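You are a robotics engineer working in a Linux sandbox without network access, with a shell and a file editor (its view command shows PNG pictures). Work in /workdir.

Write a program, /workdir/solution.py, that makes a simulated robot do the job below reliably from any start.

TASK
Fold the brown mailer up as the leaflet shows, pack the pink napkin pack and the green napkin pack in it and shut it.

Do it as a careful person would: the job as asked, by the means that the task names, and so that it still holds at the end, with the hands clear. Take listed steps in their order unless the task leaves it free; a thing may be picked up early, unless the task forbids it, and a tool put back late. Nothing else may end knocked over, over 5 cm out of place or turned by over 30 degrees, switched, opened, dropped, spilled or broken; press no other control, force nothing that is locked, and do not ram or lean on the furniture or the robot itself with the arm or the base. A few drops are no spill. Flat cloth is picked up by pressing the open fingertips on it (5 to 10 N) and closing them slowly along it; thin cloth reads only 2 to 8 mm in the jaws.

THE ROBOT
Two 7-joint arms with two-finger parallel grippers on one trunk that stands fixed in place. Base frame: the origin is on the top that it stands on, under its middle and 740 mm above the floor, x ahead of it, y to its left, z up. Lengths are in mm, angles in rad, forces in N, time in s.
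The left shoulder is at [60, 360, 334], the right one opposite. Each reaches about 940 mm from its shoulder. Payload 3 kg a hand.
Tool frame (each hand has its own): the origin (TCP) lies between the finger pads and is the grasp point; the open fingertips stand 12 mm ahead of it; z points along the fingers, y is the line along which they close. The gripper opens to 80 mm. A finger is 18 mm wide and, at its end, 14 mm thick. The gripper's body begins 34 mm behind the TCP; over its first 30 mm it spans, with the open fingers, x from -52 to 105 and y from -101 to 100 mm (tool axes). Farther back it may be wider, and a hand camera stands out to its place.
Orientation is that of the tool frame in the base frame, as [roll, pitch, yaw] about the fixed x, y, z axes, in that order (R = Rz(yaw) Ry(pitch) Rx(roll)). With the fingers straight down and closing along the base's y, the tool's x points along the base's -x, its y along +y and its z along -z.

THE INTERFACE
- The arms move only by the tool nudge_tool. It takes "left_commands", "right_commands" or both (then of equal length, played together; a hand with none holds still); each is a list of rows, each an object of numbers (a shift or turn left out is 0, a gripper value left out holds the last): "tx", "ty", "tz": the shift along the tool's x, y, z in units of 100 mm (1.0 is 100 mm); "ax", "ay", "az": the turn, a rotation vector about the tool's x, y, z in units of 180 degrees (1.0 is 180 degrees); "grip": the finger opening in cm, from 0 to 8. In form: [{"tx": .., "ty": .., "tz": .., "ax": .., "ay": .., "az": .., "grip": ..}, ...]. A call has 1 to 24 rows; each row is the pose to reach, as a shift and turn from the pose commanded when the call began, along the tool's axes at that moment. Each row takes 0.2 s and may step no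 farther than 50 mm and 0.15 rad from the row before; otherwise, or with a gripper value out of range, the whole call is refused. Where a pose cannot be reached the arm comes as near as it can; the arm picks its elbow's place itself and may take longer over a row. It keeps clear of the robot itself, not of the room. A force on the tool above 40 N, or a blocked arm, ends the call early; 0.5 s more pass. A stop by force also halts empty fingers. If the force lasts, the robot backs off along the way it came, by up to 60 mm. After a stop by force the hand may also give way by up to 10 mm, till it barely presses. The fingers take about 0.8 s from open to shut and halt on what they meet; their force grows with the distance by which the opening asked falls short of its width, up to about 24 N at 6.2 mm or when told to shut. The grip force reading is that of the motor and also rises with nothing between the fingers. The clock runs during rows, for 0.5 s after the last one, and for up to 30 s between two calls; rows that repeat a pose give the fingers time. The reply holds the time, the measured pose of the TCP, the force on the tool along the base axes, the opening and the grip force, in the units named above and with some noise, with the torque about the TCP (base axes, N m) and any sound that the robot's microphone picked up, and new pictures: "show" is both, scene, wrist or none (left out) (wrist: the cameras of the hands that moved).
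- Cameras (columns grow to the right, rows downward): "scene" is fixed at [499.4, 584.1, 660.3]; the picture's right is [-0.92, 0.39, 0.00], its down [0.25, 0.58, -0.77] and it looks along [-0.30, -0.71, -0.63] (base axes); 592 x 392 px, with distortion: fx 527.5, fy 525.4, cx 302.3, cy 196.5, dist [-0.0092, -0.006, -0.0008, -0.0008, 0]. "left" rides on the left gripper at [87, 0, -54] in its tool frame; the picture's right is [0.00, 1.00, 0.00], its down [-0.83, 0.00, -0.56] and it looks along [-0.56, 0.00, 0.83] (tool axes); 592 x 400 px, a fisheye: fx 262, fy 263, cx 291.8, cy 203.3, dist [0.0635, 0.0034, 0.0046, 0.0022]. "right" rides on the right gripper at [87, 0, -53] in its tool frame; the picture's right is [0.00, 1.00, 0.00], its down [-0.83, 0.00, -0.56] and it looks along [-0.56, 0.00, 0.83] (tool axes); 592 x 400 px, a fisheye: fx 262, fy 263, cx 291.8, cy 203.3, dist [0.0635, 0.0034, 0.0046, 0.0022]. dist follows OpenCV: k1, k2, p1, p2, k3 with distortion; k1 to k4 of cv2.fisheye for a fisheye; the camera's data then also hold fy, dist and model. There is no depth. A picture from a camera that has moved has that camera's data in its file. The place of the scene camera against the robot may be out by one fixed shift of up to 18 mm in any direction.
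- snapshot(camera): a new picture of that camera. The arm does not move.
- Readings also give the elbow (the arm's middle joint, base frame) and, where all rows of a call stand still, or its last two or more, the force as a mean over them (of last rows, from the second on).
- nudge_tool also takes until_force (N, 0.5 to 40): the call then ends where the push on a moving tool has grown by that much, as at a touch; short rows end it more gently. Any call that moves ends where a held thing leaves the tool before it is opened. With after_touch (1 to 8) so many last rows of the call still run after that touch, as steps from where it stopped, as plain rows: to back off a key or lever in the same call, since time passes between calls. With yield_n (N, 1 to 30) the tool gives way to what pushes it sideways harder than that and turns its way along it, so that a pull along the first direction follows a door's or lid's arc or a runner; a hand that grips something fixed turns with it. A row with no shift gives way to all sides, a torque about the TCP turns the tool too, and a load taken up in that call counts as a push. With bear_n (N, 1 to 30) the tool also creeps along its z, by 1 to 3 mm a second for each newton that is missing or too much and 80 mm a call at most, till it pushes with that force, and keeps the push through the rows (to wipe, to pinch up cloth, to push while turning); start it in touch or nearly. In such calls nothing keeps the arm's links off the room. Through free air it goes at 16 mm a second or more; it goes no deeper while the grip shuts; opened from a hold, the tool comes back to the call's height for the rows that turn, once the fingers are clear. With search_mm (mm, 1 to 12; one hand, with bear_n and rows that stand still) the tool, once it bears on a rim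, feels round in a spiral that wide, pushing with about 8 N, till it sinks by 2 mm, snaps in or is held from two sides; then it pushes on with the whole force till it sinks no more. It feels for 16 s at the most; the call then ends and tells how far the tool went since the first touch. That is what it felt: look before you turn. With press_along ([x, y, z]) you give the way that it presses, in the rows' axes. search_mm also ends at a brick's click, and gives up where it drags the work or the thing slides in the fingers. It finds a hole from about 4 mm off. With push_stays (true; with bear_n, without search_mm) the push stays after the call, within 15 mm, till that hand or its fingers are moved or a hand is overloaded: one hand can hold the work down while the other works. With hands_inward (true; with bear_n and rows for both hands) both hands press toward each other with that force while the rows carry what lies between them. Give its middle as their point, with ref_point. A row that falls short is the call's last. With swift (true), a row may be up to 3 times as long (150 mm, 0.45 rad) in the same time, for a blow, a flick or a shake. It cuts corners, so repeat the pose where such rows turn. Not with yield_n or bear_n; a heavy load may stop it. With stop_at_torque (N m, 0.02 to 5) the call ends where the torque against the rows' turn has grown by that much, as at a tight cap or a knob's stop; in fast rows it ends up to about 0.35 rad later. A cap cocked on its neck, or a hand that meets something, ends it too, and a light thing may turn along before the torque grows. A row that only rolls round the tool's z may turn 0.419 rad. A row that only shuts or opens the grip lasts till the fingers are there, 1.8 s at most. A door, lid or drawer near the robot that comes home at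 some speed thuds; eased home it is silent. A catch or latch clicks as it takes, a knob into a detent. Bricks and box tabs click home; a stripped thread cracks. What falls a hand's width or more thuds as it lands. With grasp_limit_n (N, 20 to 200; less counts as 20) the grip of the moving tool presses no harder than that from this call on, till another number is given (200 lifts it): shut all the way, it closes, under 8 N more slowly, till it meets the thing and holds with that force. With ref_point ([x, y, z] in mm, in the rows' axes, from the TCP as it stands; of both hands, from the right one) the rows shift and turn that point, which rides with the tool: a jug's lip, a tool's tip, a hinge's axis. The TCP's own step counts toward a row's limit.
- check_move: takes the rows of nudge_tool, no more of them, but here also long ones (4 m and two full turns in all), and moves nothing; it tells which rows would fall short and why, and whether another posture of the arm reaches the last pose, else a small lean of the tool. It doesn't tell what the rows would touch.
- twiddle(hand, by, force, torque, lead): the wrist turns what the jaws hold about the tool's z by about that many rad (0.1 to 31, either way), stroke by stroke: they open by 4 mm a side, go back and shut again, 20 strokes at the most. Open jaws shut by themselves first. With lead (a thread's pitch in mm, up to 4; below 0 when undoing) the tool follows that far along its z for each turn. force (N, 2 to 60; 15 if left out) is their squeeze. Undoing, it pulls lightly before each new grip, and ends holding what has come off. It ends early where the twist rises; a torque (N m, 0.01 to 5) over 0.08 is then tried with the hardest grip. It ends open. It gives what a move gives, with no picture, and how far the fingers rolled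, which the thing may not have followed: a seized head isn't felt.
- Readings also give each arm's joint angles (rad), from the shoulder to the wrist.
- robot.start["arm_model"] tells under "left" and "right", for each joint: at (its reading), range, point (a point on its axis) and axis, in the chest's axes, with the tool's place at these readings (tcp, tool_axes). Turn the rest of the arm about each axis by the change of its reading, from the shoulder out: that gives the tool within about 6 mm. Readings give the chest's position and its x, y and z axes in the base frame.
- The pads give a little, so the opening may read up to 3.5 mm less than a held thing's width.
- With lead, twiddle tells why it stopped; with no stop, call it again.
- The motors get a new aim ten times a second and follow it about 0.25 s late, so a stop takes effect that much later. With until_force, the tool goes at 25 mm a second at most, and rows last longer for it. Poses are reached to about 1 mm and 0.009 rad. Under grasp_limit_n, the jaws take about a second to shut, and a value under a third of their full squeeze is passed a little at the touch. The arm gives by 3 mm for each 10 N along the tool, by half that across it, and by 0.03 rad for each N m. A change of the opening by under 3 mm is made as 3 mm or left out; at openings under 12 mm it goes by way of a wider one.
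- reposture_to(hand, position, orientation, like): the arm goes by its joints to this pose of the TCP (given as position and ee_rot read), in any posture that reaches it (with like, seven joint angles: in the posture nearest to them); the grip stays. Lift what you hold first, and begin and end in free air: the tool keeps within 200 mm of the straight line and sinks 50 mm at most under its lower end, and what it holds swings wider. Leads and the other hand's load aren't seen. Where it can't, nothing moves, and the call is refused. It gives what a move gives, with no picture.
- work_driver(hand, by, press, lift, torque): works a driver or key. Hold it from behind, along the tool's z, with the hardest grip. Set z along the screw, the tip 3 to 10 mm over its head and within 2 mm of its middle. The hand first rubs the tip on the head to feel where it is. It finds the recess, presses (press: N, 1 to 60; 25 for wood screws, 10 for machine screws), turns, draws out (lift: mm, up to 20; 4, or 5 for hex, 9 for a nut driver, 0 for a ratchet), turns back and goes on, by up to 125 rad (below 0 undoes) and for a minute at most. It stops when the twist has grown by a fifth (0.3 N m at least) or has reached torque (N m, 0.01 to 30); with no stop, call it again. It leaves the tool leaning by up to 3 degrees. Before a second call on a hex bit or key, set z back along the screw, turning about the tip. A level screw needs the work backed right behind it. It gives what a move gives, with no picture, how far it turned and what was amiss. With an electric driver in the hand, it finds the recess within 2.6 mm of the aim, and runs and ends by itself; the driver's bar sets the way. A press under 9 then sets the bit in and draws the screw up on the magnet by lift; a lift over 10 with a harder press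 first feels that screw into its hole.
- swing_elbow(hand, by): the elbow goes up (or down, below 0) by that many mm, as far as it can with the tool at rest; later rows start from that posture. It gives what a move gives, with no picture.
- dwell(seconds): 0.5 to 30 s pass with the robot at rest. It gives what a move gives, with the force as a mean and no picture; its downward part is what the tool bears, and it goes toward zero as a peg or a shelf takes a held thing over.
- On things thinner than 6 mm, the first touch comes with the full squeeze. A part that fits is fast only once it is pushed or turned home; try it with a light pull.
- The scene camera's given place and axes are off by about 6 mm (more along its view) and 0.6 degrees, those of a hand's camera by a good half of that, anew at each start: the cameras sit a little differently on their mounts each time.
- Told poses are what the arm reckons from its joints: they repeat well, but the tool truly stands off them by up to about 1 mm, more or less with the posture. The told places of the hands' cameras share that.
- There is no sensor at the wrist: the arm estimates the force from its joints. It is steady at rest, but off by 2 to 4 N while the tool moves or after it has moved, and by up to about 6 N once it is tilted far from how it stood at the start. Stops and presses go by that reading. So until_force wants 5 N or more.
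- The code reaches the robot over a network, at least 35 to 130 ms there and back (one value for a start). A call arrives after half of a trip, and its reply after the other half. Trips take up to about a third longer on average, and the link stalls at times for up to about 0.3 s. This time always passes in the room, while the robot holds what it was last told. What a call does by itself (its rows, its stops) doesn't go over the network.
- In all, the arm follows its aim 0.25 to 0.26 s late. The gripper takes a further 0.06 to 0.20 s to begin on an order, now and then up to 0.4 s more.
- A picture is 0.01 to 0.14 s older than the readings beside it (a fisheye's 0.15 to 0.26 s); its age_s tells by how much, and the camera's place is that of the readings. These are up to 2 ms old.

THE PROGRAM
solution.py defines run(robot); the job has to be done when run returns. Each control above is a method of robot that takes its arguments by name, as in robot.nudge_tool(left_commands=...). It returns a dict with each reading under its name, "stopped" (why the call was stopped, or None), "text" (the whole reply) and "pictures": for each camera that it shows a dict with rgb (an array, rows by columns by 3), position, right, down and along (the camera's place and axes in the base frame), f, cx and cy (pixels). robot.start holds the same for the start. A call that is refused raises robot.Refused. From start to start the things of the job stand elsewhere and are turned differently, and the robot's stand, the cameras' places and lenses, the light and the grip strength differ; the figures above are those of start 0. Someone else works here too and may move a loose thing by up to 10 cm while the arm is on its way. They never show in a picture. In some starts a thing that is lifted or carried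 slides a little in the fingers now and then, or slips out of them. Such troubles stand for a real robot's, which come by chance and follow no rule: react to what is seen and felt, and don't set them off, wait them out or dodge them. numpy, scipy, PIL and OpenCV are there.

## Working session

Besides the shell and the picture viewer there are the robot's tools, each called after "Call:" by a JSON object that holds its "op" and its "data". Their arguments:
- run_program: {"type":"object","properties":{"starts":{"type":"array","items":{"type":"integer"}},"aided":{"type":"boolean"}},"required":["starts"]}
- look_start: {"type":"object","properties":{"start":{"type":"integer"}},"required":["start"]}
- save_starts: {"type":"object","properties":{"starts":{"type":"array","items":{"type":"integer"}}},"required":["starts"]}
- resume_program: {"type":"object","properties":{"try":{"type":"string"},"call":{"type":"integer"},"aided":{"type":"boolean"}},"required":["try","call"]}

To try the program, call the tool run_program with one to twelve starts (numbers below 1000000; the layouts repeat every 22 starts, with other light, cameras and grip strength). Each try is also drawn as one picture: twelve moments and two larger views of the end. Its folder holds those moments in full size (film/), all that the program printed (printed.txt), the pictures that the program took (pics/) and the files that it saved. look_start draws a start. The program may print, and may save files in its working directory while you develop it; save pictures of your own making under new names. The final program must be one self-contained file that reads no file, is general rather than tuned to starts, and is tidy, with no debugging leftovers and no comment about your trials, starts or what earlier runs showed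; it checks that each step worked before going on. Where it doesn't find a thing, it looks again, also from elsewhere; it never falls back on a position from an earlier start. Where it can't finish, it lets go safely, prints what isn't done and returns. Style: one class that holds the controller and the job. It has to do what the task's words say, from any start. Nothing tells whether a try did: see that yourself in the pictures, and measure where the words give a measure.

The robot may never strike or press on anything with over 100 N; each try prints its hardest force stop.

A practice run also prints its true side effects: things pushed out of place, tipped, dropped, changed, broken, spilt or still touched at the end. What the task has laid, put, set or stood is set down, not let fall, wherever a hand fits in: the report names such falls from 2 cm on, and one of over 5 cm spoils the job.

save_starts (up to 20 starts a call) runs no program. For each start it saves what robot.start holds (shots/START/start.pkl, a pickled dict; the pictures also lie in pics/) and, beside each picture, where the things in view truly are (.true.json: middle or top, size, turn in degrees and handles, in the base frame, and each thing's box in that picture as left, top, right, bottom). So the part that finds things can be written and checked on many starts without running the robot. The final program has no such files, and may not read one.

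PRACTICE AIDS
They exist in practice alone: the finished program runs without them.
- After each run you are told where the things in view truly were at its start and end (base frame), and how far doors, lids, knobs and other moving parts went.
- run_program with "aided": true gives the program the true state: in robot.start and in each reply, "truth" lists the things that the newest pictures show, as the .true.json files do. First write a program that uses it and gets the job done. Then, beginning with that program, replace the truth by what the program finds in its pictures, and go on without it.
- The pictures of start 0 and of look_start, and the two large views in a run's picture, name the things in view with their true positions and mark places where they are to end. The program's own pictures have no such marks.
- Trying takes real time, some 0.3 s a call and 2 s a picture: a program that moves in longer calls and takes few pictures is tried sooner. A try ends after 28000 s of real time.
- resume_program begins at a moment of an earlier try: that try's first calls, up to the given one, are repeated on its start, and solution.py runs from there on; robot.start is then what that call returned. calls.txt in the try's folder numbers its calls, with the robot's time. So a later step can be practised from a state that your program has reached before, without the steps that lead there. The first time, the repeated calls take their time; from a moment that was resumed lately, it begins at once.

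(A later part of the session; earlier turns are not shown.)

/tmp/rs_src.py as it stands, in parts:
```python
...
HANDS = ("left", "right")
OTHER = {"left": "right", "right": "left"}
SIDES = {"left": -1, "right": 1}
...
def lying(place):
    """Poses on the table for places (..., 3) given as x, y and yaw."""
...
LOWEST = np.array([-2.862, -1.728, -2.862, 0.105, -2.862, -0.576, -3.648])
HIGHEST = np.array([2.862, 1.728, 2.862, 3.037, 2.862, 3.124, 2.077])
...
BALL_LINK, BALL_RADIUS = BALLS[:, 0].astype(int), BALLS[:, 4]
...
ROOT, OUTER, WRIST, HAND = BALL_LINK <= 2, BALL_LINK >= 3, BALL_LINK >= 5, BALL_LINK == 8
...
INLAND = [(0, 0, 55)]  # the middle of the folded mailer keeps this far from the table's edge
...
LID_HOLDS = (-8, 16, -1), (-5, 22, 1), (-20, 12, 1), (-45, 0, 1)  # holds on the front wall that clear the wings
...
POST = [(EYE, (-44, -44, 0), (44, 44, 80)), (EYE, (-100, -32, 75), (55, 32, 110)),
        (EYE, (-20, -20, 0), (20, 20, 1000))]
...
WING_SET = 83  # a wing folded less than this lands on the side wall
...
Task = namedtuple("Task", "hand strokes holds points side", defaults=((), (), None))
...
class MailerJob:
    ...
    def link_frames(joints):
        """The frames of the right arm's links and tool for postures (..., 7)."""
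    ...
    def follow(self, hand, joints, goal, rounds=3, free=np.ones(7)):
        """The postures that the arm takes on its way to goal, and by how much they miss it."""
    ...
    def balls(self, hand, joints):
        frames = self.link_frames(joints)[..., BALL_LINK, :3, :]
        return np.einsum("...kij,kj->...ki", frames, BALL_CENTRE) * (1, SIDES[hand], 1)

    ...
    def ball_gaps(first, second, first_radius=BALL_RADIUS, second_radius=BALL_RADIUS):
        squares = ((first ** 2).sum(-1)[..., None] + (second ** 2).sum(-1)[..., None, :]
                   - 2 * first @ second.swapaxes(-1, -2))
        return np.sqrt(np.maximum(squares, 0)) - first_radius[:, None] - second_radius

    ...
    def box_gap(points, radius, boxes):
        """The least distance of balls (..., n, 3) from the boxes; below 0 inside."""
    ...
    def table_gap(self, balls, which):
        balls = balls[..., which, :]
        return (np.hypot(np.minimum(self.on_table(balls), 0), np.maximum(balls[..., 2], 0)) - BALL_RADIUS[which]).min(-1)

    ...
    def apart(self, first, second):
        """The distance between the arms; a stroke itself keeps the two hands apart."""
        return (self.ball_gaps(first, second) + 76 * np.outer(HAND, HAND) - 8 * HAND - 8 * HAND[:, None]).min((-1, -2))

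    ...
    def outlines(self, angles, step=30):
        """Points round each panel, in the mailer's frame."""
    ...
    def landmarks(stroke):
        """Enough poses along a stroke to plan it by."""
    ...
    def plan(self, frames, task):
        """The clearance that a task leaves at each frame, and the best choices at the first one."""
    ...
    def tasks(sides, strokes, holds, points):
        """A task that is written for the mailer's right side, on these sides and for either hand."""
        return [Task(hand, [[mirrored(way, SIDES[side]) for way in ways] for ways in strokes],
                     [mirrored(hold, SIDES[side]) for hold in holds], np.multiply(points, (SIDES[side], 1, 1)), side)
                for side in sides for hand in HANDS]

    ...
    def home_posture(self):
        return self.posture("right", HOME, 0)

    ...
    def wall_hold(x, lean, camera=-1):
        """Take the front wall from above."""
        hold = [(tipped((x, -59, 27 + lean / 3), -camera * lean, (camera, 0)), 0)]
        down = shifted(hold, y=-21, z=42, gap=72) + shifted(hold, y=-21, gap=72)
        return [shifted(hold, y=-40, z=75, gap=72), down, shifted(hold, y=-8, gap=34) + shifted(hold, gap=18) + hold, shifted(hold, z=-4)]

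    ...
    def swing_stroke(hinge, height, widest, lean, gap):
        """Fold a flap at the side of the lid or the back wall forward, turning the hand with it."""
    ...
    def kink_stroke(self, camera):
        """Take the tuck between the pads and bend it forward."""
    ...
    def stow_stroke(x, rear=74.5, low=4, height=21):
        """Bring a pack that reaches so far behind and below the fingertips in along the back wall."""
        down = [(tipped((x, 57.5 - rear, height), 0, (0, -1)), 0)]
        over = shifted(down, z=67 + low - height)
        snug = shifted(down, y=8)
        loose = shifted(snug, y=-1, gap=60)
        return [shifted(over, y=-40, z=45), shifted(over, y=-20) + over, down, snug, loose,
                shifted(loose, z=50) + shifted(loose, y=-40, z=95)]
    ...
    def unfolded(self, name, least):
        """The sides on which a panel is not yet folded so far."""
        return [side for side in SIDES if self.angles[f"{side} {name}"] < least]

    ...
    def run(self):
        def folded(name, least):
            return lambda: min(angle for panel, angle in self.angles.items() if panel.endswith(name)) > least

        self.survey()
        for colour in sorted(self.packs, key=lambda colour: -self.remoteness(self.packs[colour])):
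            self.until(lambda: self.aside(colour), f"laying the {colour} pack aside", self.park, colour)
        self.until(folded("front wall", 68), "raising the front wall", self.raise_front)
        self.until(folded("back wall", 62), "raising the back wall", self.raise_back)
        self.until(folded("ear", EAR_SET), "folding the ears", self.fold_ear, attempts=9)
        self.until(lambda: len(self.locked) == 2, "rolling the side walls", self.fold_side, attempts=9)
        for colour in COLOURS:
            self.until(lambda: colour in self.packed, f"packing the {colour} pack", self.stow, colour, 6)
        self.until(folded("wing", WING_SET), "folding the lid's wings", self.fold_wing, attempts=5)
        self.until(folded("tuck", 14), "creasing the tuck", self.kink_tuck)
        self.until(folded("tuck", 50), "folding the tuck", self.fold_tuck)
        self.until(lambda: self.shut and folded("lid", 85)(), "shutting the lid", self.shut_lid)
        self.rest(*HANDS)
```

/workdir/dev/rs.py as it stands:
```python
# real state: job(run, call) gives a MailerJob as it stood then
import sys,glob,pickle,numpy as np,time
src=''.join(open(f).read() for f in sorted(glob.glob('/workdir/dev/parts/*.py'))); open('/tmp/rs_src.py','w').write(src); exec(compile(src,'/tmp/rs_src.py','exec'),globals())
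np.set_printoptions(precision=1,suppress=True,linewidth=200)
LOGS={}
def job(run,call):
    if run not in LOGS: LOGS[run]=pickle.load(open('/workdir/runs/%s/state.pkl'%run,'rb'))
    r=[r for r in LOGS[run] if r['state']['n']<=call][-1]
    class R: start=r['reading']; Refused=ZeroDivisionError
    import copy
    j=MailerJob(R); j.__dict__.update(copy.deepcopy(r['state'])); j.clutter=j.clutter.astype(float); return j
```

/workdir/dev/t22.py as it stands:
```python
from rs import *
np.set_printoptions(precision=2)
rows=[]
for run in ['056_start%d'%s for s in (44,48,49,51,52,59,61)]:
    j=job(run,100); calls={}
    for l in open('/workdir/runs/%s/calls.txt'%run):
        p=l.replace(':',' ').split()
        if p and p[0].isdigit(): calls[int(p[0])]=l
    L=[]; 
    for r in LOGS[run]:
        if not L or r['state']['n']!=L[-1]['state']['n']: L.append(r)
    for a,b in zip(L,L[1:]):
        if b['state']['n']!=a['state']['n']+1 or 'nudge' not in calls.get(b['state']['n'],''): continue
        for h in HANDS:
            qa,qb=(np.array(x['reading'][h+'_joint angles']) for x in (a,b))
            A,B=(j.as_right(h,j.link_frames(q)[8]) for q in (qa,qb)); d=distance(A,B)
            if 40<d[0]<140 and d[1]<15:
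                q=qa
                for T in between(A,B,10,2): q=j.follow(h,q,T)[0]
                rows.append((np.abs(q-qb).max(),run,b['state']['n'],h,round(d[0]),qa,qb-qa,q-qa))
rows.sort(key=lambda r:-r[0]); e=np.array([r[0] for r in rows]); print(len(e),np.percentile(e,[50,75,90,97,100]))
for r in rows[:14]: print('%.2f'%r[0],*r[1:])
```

```bash
cd /workdir/dev; cat >> t22.py <<'E'
def sv(q):
    F=j.link_frames(np.array(q,float)); ax=F[1:8,:3,2]; J=np.hstack([np.cross(ax,F[8,:3,3]-F[1:8,:3,3])/1000,ax]); s=np.linalg.svd(J)[1]; return s.prod(),s[-1]
print()
W=np.array([[r[0]]+list(np.min([sv(r[5]+k*r[6]) for k in (0,.25,.5,.75,1)],0)) for r in rows])
np.set_printoptions(precision=3)
print(W[:14].T)
for lo,hi in ((0,.005),(.005,.01),(.01,.02),(.02,.03),(.03,.045),(.045,.06),(.06,.2)):
    m=(W[:,1]>lo)&(W[:,1]<=hi); print(lo,hi,m.sum(),m.any() and np.percentile(W[m,0],[50,90,100]))
for q in ([1.51,0.36,-0.76,2.82,-0.98,-0.22,1.31],[1.64,0.34,-0.7,2.78,-1.05,-0.13,1.61],[1.05,0.29,-0.02,2.66,-1.28,0.11,1.89],[0.8,0.34,0.03,2.9,0.1,-0.09,-0.8],[0.85,0.32,0.12,2.87,0.64,-0.06,-1.21],j.home_posture()): print(np.array(sv(q)))
E
python3 t22.py | tail -18; sed -n '/== packing the pink/,$p' ../runs/056_start59/log.txt | grep -v "leave_hold\|grip M\|take_hold\|close M\|glance" | cut -c1-190 | head -40
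```

```text
0.13 056_start48 630 left 91 [-1.    0.3  -0.03  2.88 -0.18 -0.05 -3.37] [-0.26 -0.42  0.35  0.08  0.3   0.34 -0.22] [-0.15 -0.42  0.22  0.08  0.25  0.34 -0.18]

[[0.766 0.648 0.525 0.375 0.374 0.216 0.199 0.188 0.187 0.186 0.16  0.147 0.135 0.129]
 [0.004 0.001 0.039 0.004 0.005 0.006 0.078 0.004 0.076 0.036 0.005 0.085 0.009 0.006]
 [0.034 0.001 0.043 0.055 0.08  0.045 0.222 0.045 0.084 0.114 0.056 0.192 0.114 0.088]]
0 0.005 29 [0.035 0.225 0.766]
0.005 0.01 156 [0.018 0.077 0.374]
0.01 0.02 151 [0.011 0.042 0.116]
0.02 0.03 102 [0.007 0.023 0.116]
0.03 0.045 94 [0.01  0.028 0.525]
0.045 0.06 52 [0.009 0.022 0.081]
0.06 0.2 103 [0.009 0.019 0.199]
[0.007 0.064]
[0.007 0.051]
[0.015 0.061]
[0.011 0.156]
[0.009 0.069]
[0.066 0.225]
== packing the pink pack: call 493 t1114 cpu115
haul right [ 287.6  -39.3 -145.1] [ 288.8  -29.7 -130.1] [ 290.   -20.  -115.1]
501 haul M-11-13+30  |r F-1,-0,1 w2.6
507 find[0.0] [ 290.5  -20.  -115.3] err [ 1.1 -0.1  0.3] low=90+3 rwt=84+6 riw=95-5 
prepared right side None [ 290.5  -20.  -115.3] hold [] cpu14 gap 5
pick right pink [ 327.  -454.1  131.9] [-0.8 -0.2  0.5  3.   0.3  0.3 -2.9] lean 0
512 above M+1-0+0  |r F-1,-1,1 w79.6
  514 pack pink [ 327.1 -454.9  131.4] err [-0.9  1.1  0.4] z 8.0 tilt 0
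515 pick M+1-0+0  |r F1,-1,1 w79.6
516 down M+1-0+0  |r F-1,-1,0 w79.6
518 pick M+1-0+0  |r F-1,-1,0 w49.9
  525 load [-23.7   0.   11.1] taken [-22.   0.   8.] turn 2 true (array([-20.7,   0.1,   7.2]), 2)
528 stow M+2+1+0 ld=10 |r F-1,-3,0 w49.9
529 down M+2+1+0  |r F-2,-1,2 w49.9
530 snug M+2+6+0  |r F-2,-0,0 w49.9
531 stow M+2+6+0  |r F-2,0,0 w59.9
532 away M+2+6+0  |r F-2,1,-1 w59.9
  536 pack pink [288.8 -49.5 154.8] err [ 1.8  0.5 -0.2] z 11.0 tilt 0
539 find[0.0] [ 296.2  -23.  -115.3] err [ 1.4 -0.7  0.3] low=90+3 row=90+3 rwt=84+6 riw=95-5 
== packing the green pack: call 539 t1209 cpu130
Setback (packing the green pack): there is no place where the arms can do the next step.
  545 pack green None [ 281. -580. -120.]
  562 pack green [ 282.1 -577.    60.2] err [1.1 3.  0.2] z 8.0 tilt 0
565 find[0.0] [ 296.3  -22.9 -115.3] err [ 1.5 -0.7  0.3] low=90+3 row=90+3 rwt=84+6 riw=95-5 
Setback (packing the green pack): there is no place where the arms can do the next step.
  571 pack green None [ 281. -580. -120.]
  588 pack green [ 280.1 -576.    57.6] err [-0.9  4.  -2.4] z 8.0 tilt 0
591 find[0.0] [ 296.3  -23.  -115.3] err [ 1.5 -0.7  0.3] low=90+3 row=90+3 rwt=84+6 riw=95-5 
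Setback (packing the green pack): there is no place where the arms can do the next step.
  597 pack green None [ 281. -580. -120.]
  614 pack green [ 280.  -575.7   58.2] err [-1.   4.3 -1.8] z 8.0 tilt 0
617 find[0.0] [ 296.1  -22.9 -115.3] err [ 1.5 -0.5  0.3] low=90+3 row=90+3 rwt=84+6 riw=95-5 
Setback (packing the green pack): there is no place where the arms can do the next step.
  623 pack green None [ 281. -580. -120.]
  640 pack green [ 280.3 -575.8   57.6] err [-0.7  4.2 -2.4] z 8.0 tilt 0
643 find[0.0] [ 296.1  -22.8 -115.3] err [ 1.6 -0.5  0.3] low=90+3 row=90+3 rwt=84+6 riw=95-5 
Setback (packing the green pack): there is no place where the arms can do the next step.
  649 pack green None [ 281. -580. -120.]
  666 pack green [ 280.4 -575.8   57.6] err [-0.6  4.2 -2.4] z 8.0 tilt 0
669 find[0.0] [ 296.1  -23.2 -115.3] err [ 1.2 -0.6  0.3] low=90+3 row=90+3 rwt=84+6 riw=95-5 
```

```bash
cd /workdir/dev; cat > t23.py <<'E'
from rs import *
np.set_printoptions(precision=1)
def terms(j,hand,way,q,M,other=None):
    out={}
    def put(k,v): out[k]=min(out.get(k,999),float(v))
    for aim in j.landmarks(way):
        q,miss=j.follow(hand,q,M@aim); b=j.balls(hand,q); m=400*np.minimum(q-LOWEST,HIGHEST-q); put('q%d'%(m.argmin()+1),m.min())
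        put('own',j.ball_gaps(b[WRIST],b[ROOT],BALL_RADIUS[WRIST],BALL_RADIUS[ROOT]).min()); put('table',j.table_gap(b,OUTER&~HAND)); put('post',j.box_gap(b[OUTER],BALL_RADIUS[OUTER],POST))
        for n,P in j.outlines(j.angles).items():
            if P[:,2].max()>20:
                for k in np.flatnonzero(OUTER&~HAND): put('%s:%d'%(n,k),j.box_gap(b[[k]],BALL_RADIUS[[k]],[(M,P.min(0),P.max(0))])+6)
        if other is not None: put('apart',j.apart(b,other))
    return {k:round(v) for k,v in sorted(out.items(),key=lambda kv:kv[1])[:4]},b
def show(run,call,make):
    j=job(run,call); T=make(j); M=lying(j.place); P=[j.plan(M[None],t) for t in T]; k=np.argmax([p[0][0] for p in P]); t=T[k]; (hold,hq),*W=P[k][1]
    print(run,call,j.place,t.hand,t.side,P[k][0],'lid %.0f'%j.angles['lid']); b=None
    if hold: o,b=terms(j,OTHER[t.hand],hold,hq,M); print('   hold',o)
    for way,q in W: print('   work',terms(j,t.hand,way,q,M,b)[0])
stow=lambda j:[Task(h,[[j.stow_stroke(30)]],(),INLAND) for h in HANDS]
wing=lambda j:j.tasks(j.unfolded("wing",WING_SET),[[j.swing_stroke(86,112,156,10,g) for g in (80,60)]],[j.wall_hold(*h) for h in LID_HOLDS],INLAND)
kink=lambda j:j.tasks(SIDES,[[j.kink_stroke(c) for c in (1,-1)]],[j.wall_hold(*h) for h in LID_HOLDS],INLAND)
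import re
for run in ('056_start49','056_start61','056_start52'):
    L=open('/workdir/runs/%s/log.txt'%run).read().split('\n'); step=None; n=0
    for l in L:
        if l.startswith('=='): step=l
        m=re.match(r'(\d+) find',l)
        if m: n=int(m[1])
        if l.startswith('prepared'):
            f=stow if 'packing' in step else wing if 'wings' in step else kink if 'creasing' in step else None
            if f: show(run,n,f)
E
python3 t23.py
```

```text
056_start49 538 [293.2   1.4 -58.9] right None [27.6] lid -1
   work {'tuck:26': 28, 'lid:26': 33, 'tuck:24': 34, 'lid:24': 47}
056_start49 595 [ 290.8   -1.6 -105.3] right None [26.3] lid -1
   work {'tuck:26': 26, 'lid:26': 32, 'tuck:24': 32, 'post': 38}
056_start49 625 [ 293.7   -3.  -105.2] right None [26.3] lid -1
   work {'tuck:26': 26, 'lid:26': 32, 'tuck:24': 32, 'post': 41}
056_start49 677 [ 305.    -1.3 -121.3] left left [15.7] lid -1
   hold {'lid:27': 21, 'tuck:27': 24, 'right wing:27': 39, 'right wing:22': 40}
   work {'tuck:26': 16, 'apart': 17, 'lid:26': 48, 'left wing:26': 53}
056_start49 717 [319.   -1.1 -93.9] right right [15.6] lid -1
   hold {'lid:27': 22, 'left wing:27': 23, 'tuck:27': 26, 'left wing:26': 37}
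   work {'apart': 17, 'tuck:26': 17, 'q5': 26, 'lid:26': 48}
056_start49 751 [322.1  -1.3 -94.5] left left [20.2] lid -1
   hold {'q6': 23, 'right wing:26': 33, 'right wing:22': 44, 'right wing:24': 47}
   work {'apart': 34, 'tuck:26': 60, 'own': 97, 'tuck:27': 103}
056_start61 521 [ 338.5   18.7 -141.1] left None [26.6] lid 1
   work {'tuck:26': 27, 'tuck:24': 33, 'lid:26': 34, 'lid:24': 48}
056_start61 552 [ 338.9   18.3 -140.9] left None [26.7] lid 1
   work {'tuck:26': 27, 'tuck:24': 33, 'lid:26': 34, 'lid:24': 48}
056_start61 585 [ 341.3   15.2 -141.3] left left [13.2] lid 1
   hold {'right wing:22': 28, 'post': 32, 'tuck:22': 42, 'lid:22': 46}
   work {'tuck:26': 15, 'apart': 18, 'lid:26': 48, 'left wing:26': 53}
056_start61 630 [352.1  -1.8 -96.3] right right [13.6] lid 1
   hold {'left wing:26': 34, 'left wing:24': 48, 'front wall:26': 63, 'left wall top:26': 66}
   work {'tuck:26': 14, 'q6': 21, 'apart': 28, 'q5': 46}
056_start61 662 [353.4   0.4 -96. ] left left [32.3] lid 1
   hold {'right wing:26': 34, 'right wing:22': 45, 'right wing:24': 48, 'q6': 50}
   work {'apart': 34, 'tuck:26': 60, 'tuck:27': 103, 'lid:26': 104}
056_start52 670 [ 213.2   19.3 -147.6] left None [8.9] lid 7
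   work {'tuck:26': 9, 'post': 10, 'tuck:24': 15, 'lid:26': 21}
056_start52 729 [ 214.    16.1 -147.6] left None [8.1] lid 6
   work {'post': 8, 'tuck:26': 9, 'tuck:24': 15, 'lid:26': 21}
056_start52 780 [ 215.7   15.8 -147.8] right left [1.3] lid 6
   hold {'post': 9, 'tuck:27': 9, 'lid:27': 10, 'right wing:27': 24}
   work {'tuck:26': 3, 'tuck:27': 17, 'apart': 27, 'lid:26': 44}
056_start52 832 [214.1  22.4 -43.8] right right [3.3] lid 5
   hold {'post': 6, 'tuck:22': 9, 'left wing:22': 27, 'left wing:26': 28}
   work {'tuck:26': 4, 'apart': 14, 'lid:26': 44, 'right wing:26': 50}
056_start52 892 [212.9 -19.   90.3] right left [23.2] lid 5
   hold {'tuck:21': 26, 'right wing:26': 29, 'tuck:20': 29, 'right wing:20': 35}
   work {'apart': 23, 'q4': 32, 'tuck:26': 51, 'post': 53}
```

View /workdir/runs/056_start52/film.png

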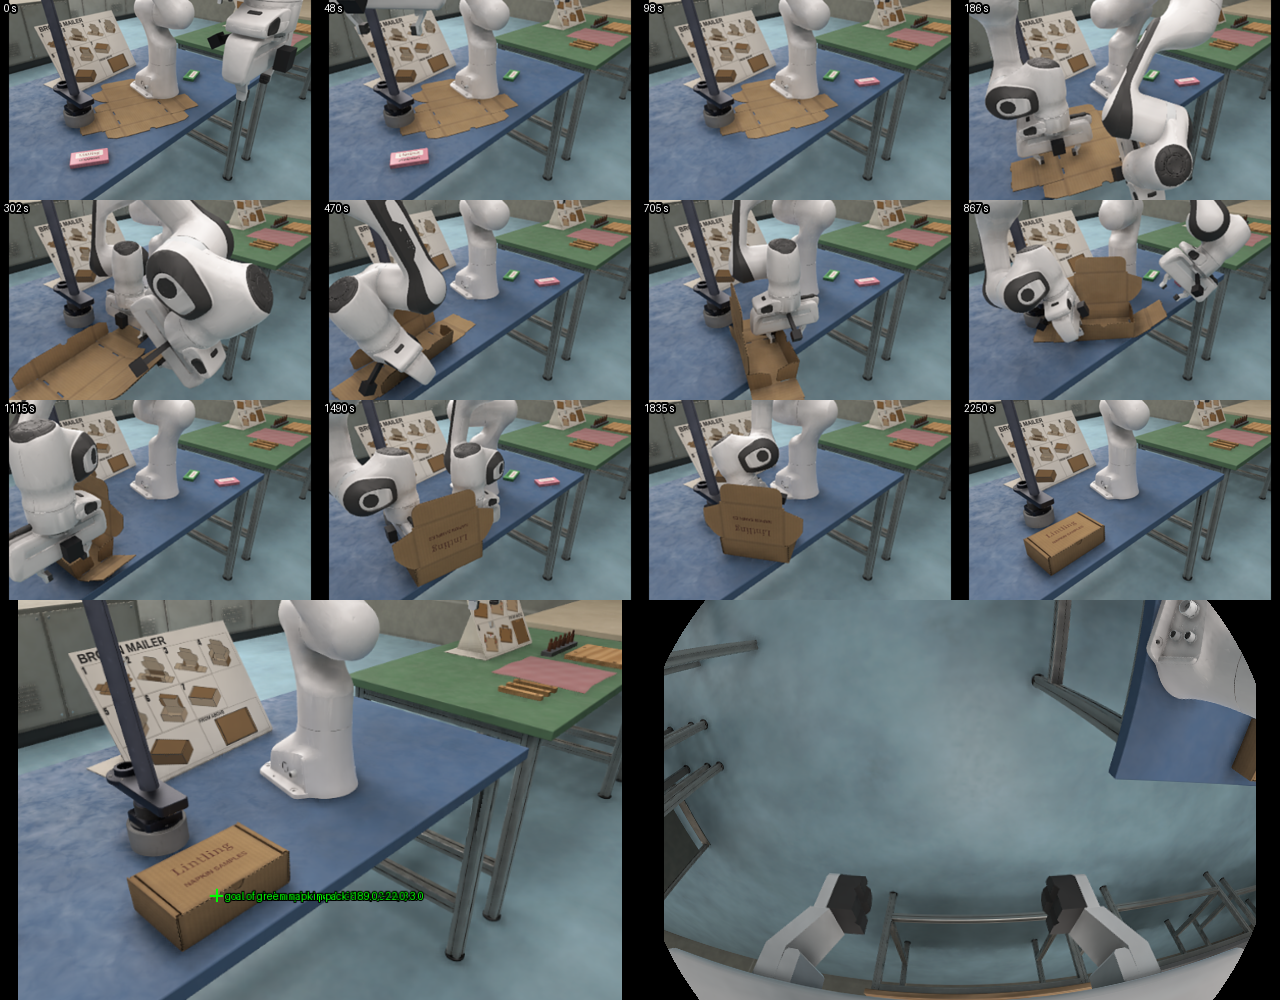

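```bash
cd /workdir/runs; F='leave_hold\|grip M\|take_hold\|close M\|glance'; grep -B9 -A6 "Setback" 056_start52/log.txt | grep -v "$F" | cut -c1-150; echo; grep -B9 -A3 "Setback (pack" 056_start49/log.txt | cut -c1-150; echo; grep -h "squeeze M\| lock M\|heard\|loose M" 056_start{61,44,49,52,59}/log.txt | cut -c1-110
```

```text
427 haul M-24-137+15  |l F0,1,1 w2.5
433 find[0.0] [169.8 -77.7  19.1] err [ 0.7 -1.6 -0.1] lfe=85+3 rbe=85+4 
prepared right side right [169.8 -77.7  19.1] hold [0] cpu50 gap 8
Setback (rolling the side walls): the left arm finds no free way.
443 find[0.0] [170.4 -77.8  19.1] err [ 0.1 -1.3 -0.1] lfe=85+3 rbe=85+4 
haul left [170.4 -77.8  19.1] [155.2 -88.9  11.6] [ 140.  -100.     4.1]
452 haul M-36-10-15  |l F-1,-0,-0 w2.5
459 find[0.0] [139.6 -99.1   4. ] err [ 0.4  0.  -0. ] lfe=85+3 rbe=85+4 
prepared right side right [139.6 -99.1   4. ] hold [0] cpu64 gap 3
Setback (rolling the side walls): the left arm finds no free way.
469 find[0.006] [139.7 -99.3   3.9] err [0.3 0.2 0.1] lfe=85+3 rbe=85+4 
haul left [139.7 -99.3   3.9] [184.8 -49.6   3.9] [230.    0.    3.9]
haul right [230.    0.    3.9] [237.5  20.  -33.6] [245.   40.  -71.1]

532 leave_hold M-2-1+0  |l F1,1,-1 w71.5 e4
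538 find[0.0] [293.2   1.4 -58.9] err [-1.3 -2.9  0.9] fw=90-3 low=90+3 lwt=86+5 liw=94-4 BAD
== packing the pink pack: call 538 t1129 cpu61
prepared right side None [293.2   1.4 -58.9] hold [] cpu0 gap 28
pick right pink [ 317.4 -541.9   59.6] [-0.2 -0.1 -0.5  3.  -0.3  0.3 -1.6] lean 0
544 above M-1-3+1  |r F2,0,1 w80.0
  546 pack pink [ 318.5 -539.6   59.8] err [-2.5 -0.6 -0.2] z 8.0 tilt 0
547 pick M-1-3+1  |r F0,-0,0 w80.0
548 down M-1-3+1  |r F0,2,5 w80.0
Setback (packing the pink pack): the right hand was stopped in row 4 (right hand): the force on the tool changed by as much as was asked; the commande
549 free M-1-3+1  |r F1,0,-1 w80.0
550 rise M-1-3+1  |r F1,0,-1 w80.0
  555 pack pink [ 249.  -503.3   59.6] err [-2.  -0.3 -0.4] z 8.0 tilt 0

433 squeeze M-1+1-1 bw=80 rwt=54 riw=112 |l F-3,-0,-2 w18.7
   heard click, click
438 lock M-1+1-1 bw=88 rbe=90 row=90 rwt=83 riw=97 |l F0,-1,14 w16.2 e7
439 loose M-2+1-1  |l F-1,-1,1 w44.2
506 squeeze M+2-1+0 lwt=76 liw=94 |l F1,0,2 w16.2
   heard click, click
510 lock M+1-1+0 low=90 lwt=90 liw=89 |l F-1,-1,14 w16.4 e6
511 loose M+1-1+0  |l F-0,1,0 w44.5
   heard crack
373 squeeze M-0-1+0 lwt=58 liw=109 |l F1,0,1 w18.2
   heard click, click
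377 lock M+0+0+0 bw=87 lbe=90 low=90 lwt=88 liw=93 |l F-3,-4,15 w16.1 e6
378 loose M-0-1+0  |l F-1,-0,0 w44.2
489 squeeze M-1-0-0 rwt=78 riw=90 |r F-3,1,-0 w19.2
   heard click, click
493 lock M-1-0-0 lwt=86 row=90 rwt=89 |r F1,-1,14 w16.1 e6
494 loose M-1-1-0  |r F0,2,-1 w44.2
410 squeeze M+0-0+1 bw=80 lwt=52 liw=112 |l F2,1,1 w19.3
414 lock M+0-0-0 bw=83 lbe=90 low=90 lwt=69 liw=109 |l F-7,-2,22 w16.1 e8
   heard click, click
417 lock M+1+0-0 bw=88 lwt=87 liw=93 |l F-5,-1,16 w16.3 e6
418 loose M+1+0-0  |l F-0,0,-2 w44.2
520 squeeze M-2-1+0 rwt=69 riw=109 |r F1,-1,-0 w17.8
   heard click, click
524 lock M-2-0+0 row=90 rwt=90 riw=91 |r F4,-3,16 w16.3 e6
525 loose M-2-1+0  |r F0,0,-1 w44.2
524 squeeze M-1+1+0 rwt=66 riw=102 |r F0,-0,-0 w17.8
   heard click, click
528 lock M-2+1+0 bw=88 row=90 rwt=88 riw=92 |r F4,-4,18 w16.0 e6
529 loose M-1+1+0  |r F-0,-1,-1 w44.1
619 squeeze M-0-0-0 low=90 lwt=74 liw=96 |l F-2,-0,1 w16.4
   heard click, click
623 lock M-0-0-0 lwt=91 liw=90 rwt=87 |l F-8,-0,19 w16.4 e6
624 loose M-0-0-0  |l F-0,-1,0 w43.6
401 squeeze M-1-1+0 rwt=67 riw=101 |r F-3,-1,1 w19.4
   heard click, click
405 lock M-0-0+0 bw=88 rbe=90 row=90 rwt=86 riw=95 |r F-2,-4,18 w16.1 e6
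406 loose M-1+1+0  |r F-0,0,0 w44.2
478 squeeze M+2+0-0 lwt=77 liw=93 |l F4,-1,-2 w16.8
   heard click, click
482 lock M+2+0-0 low=90 lwt=89 liw=90 rwt=84 |l F-1,-3,15 w16.3 e6
483 loose M+2+0-0  |l F-1,1,-1 w44.3
```

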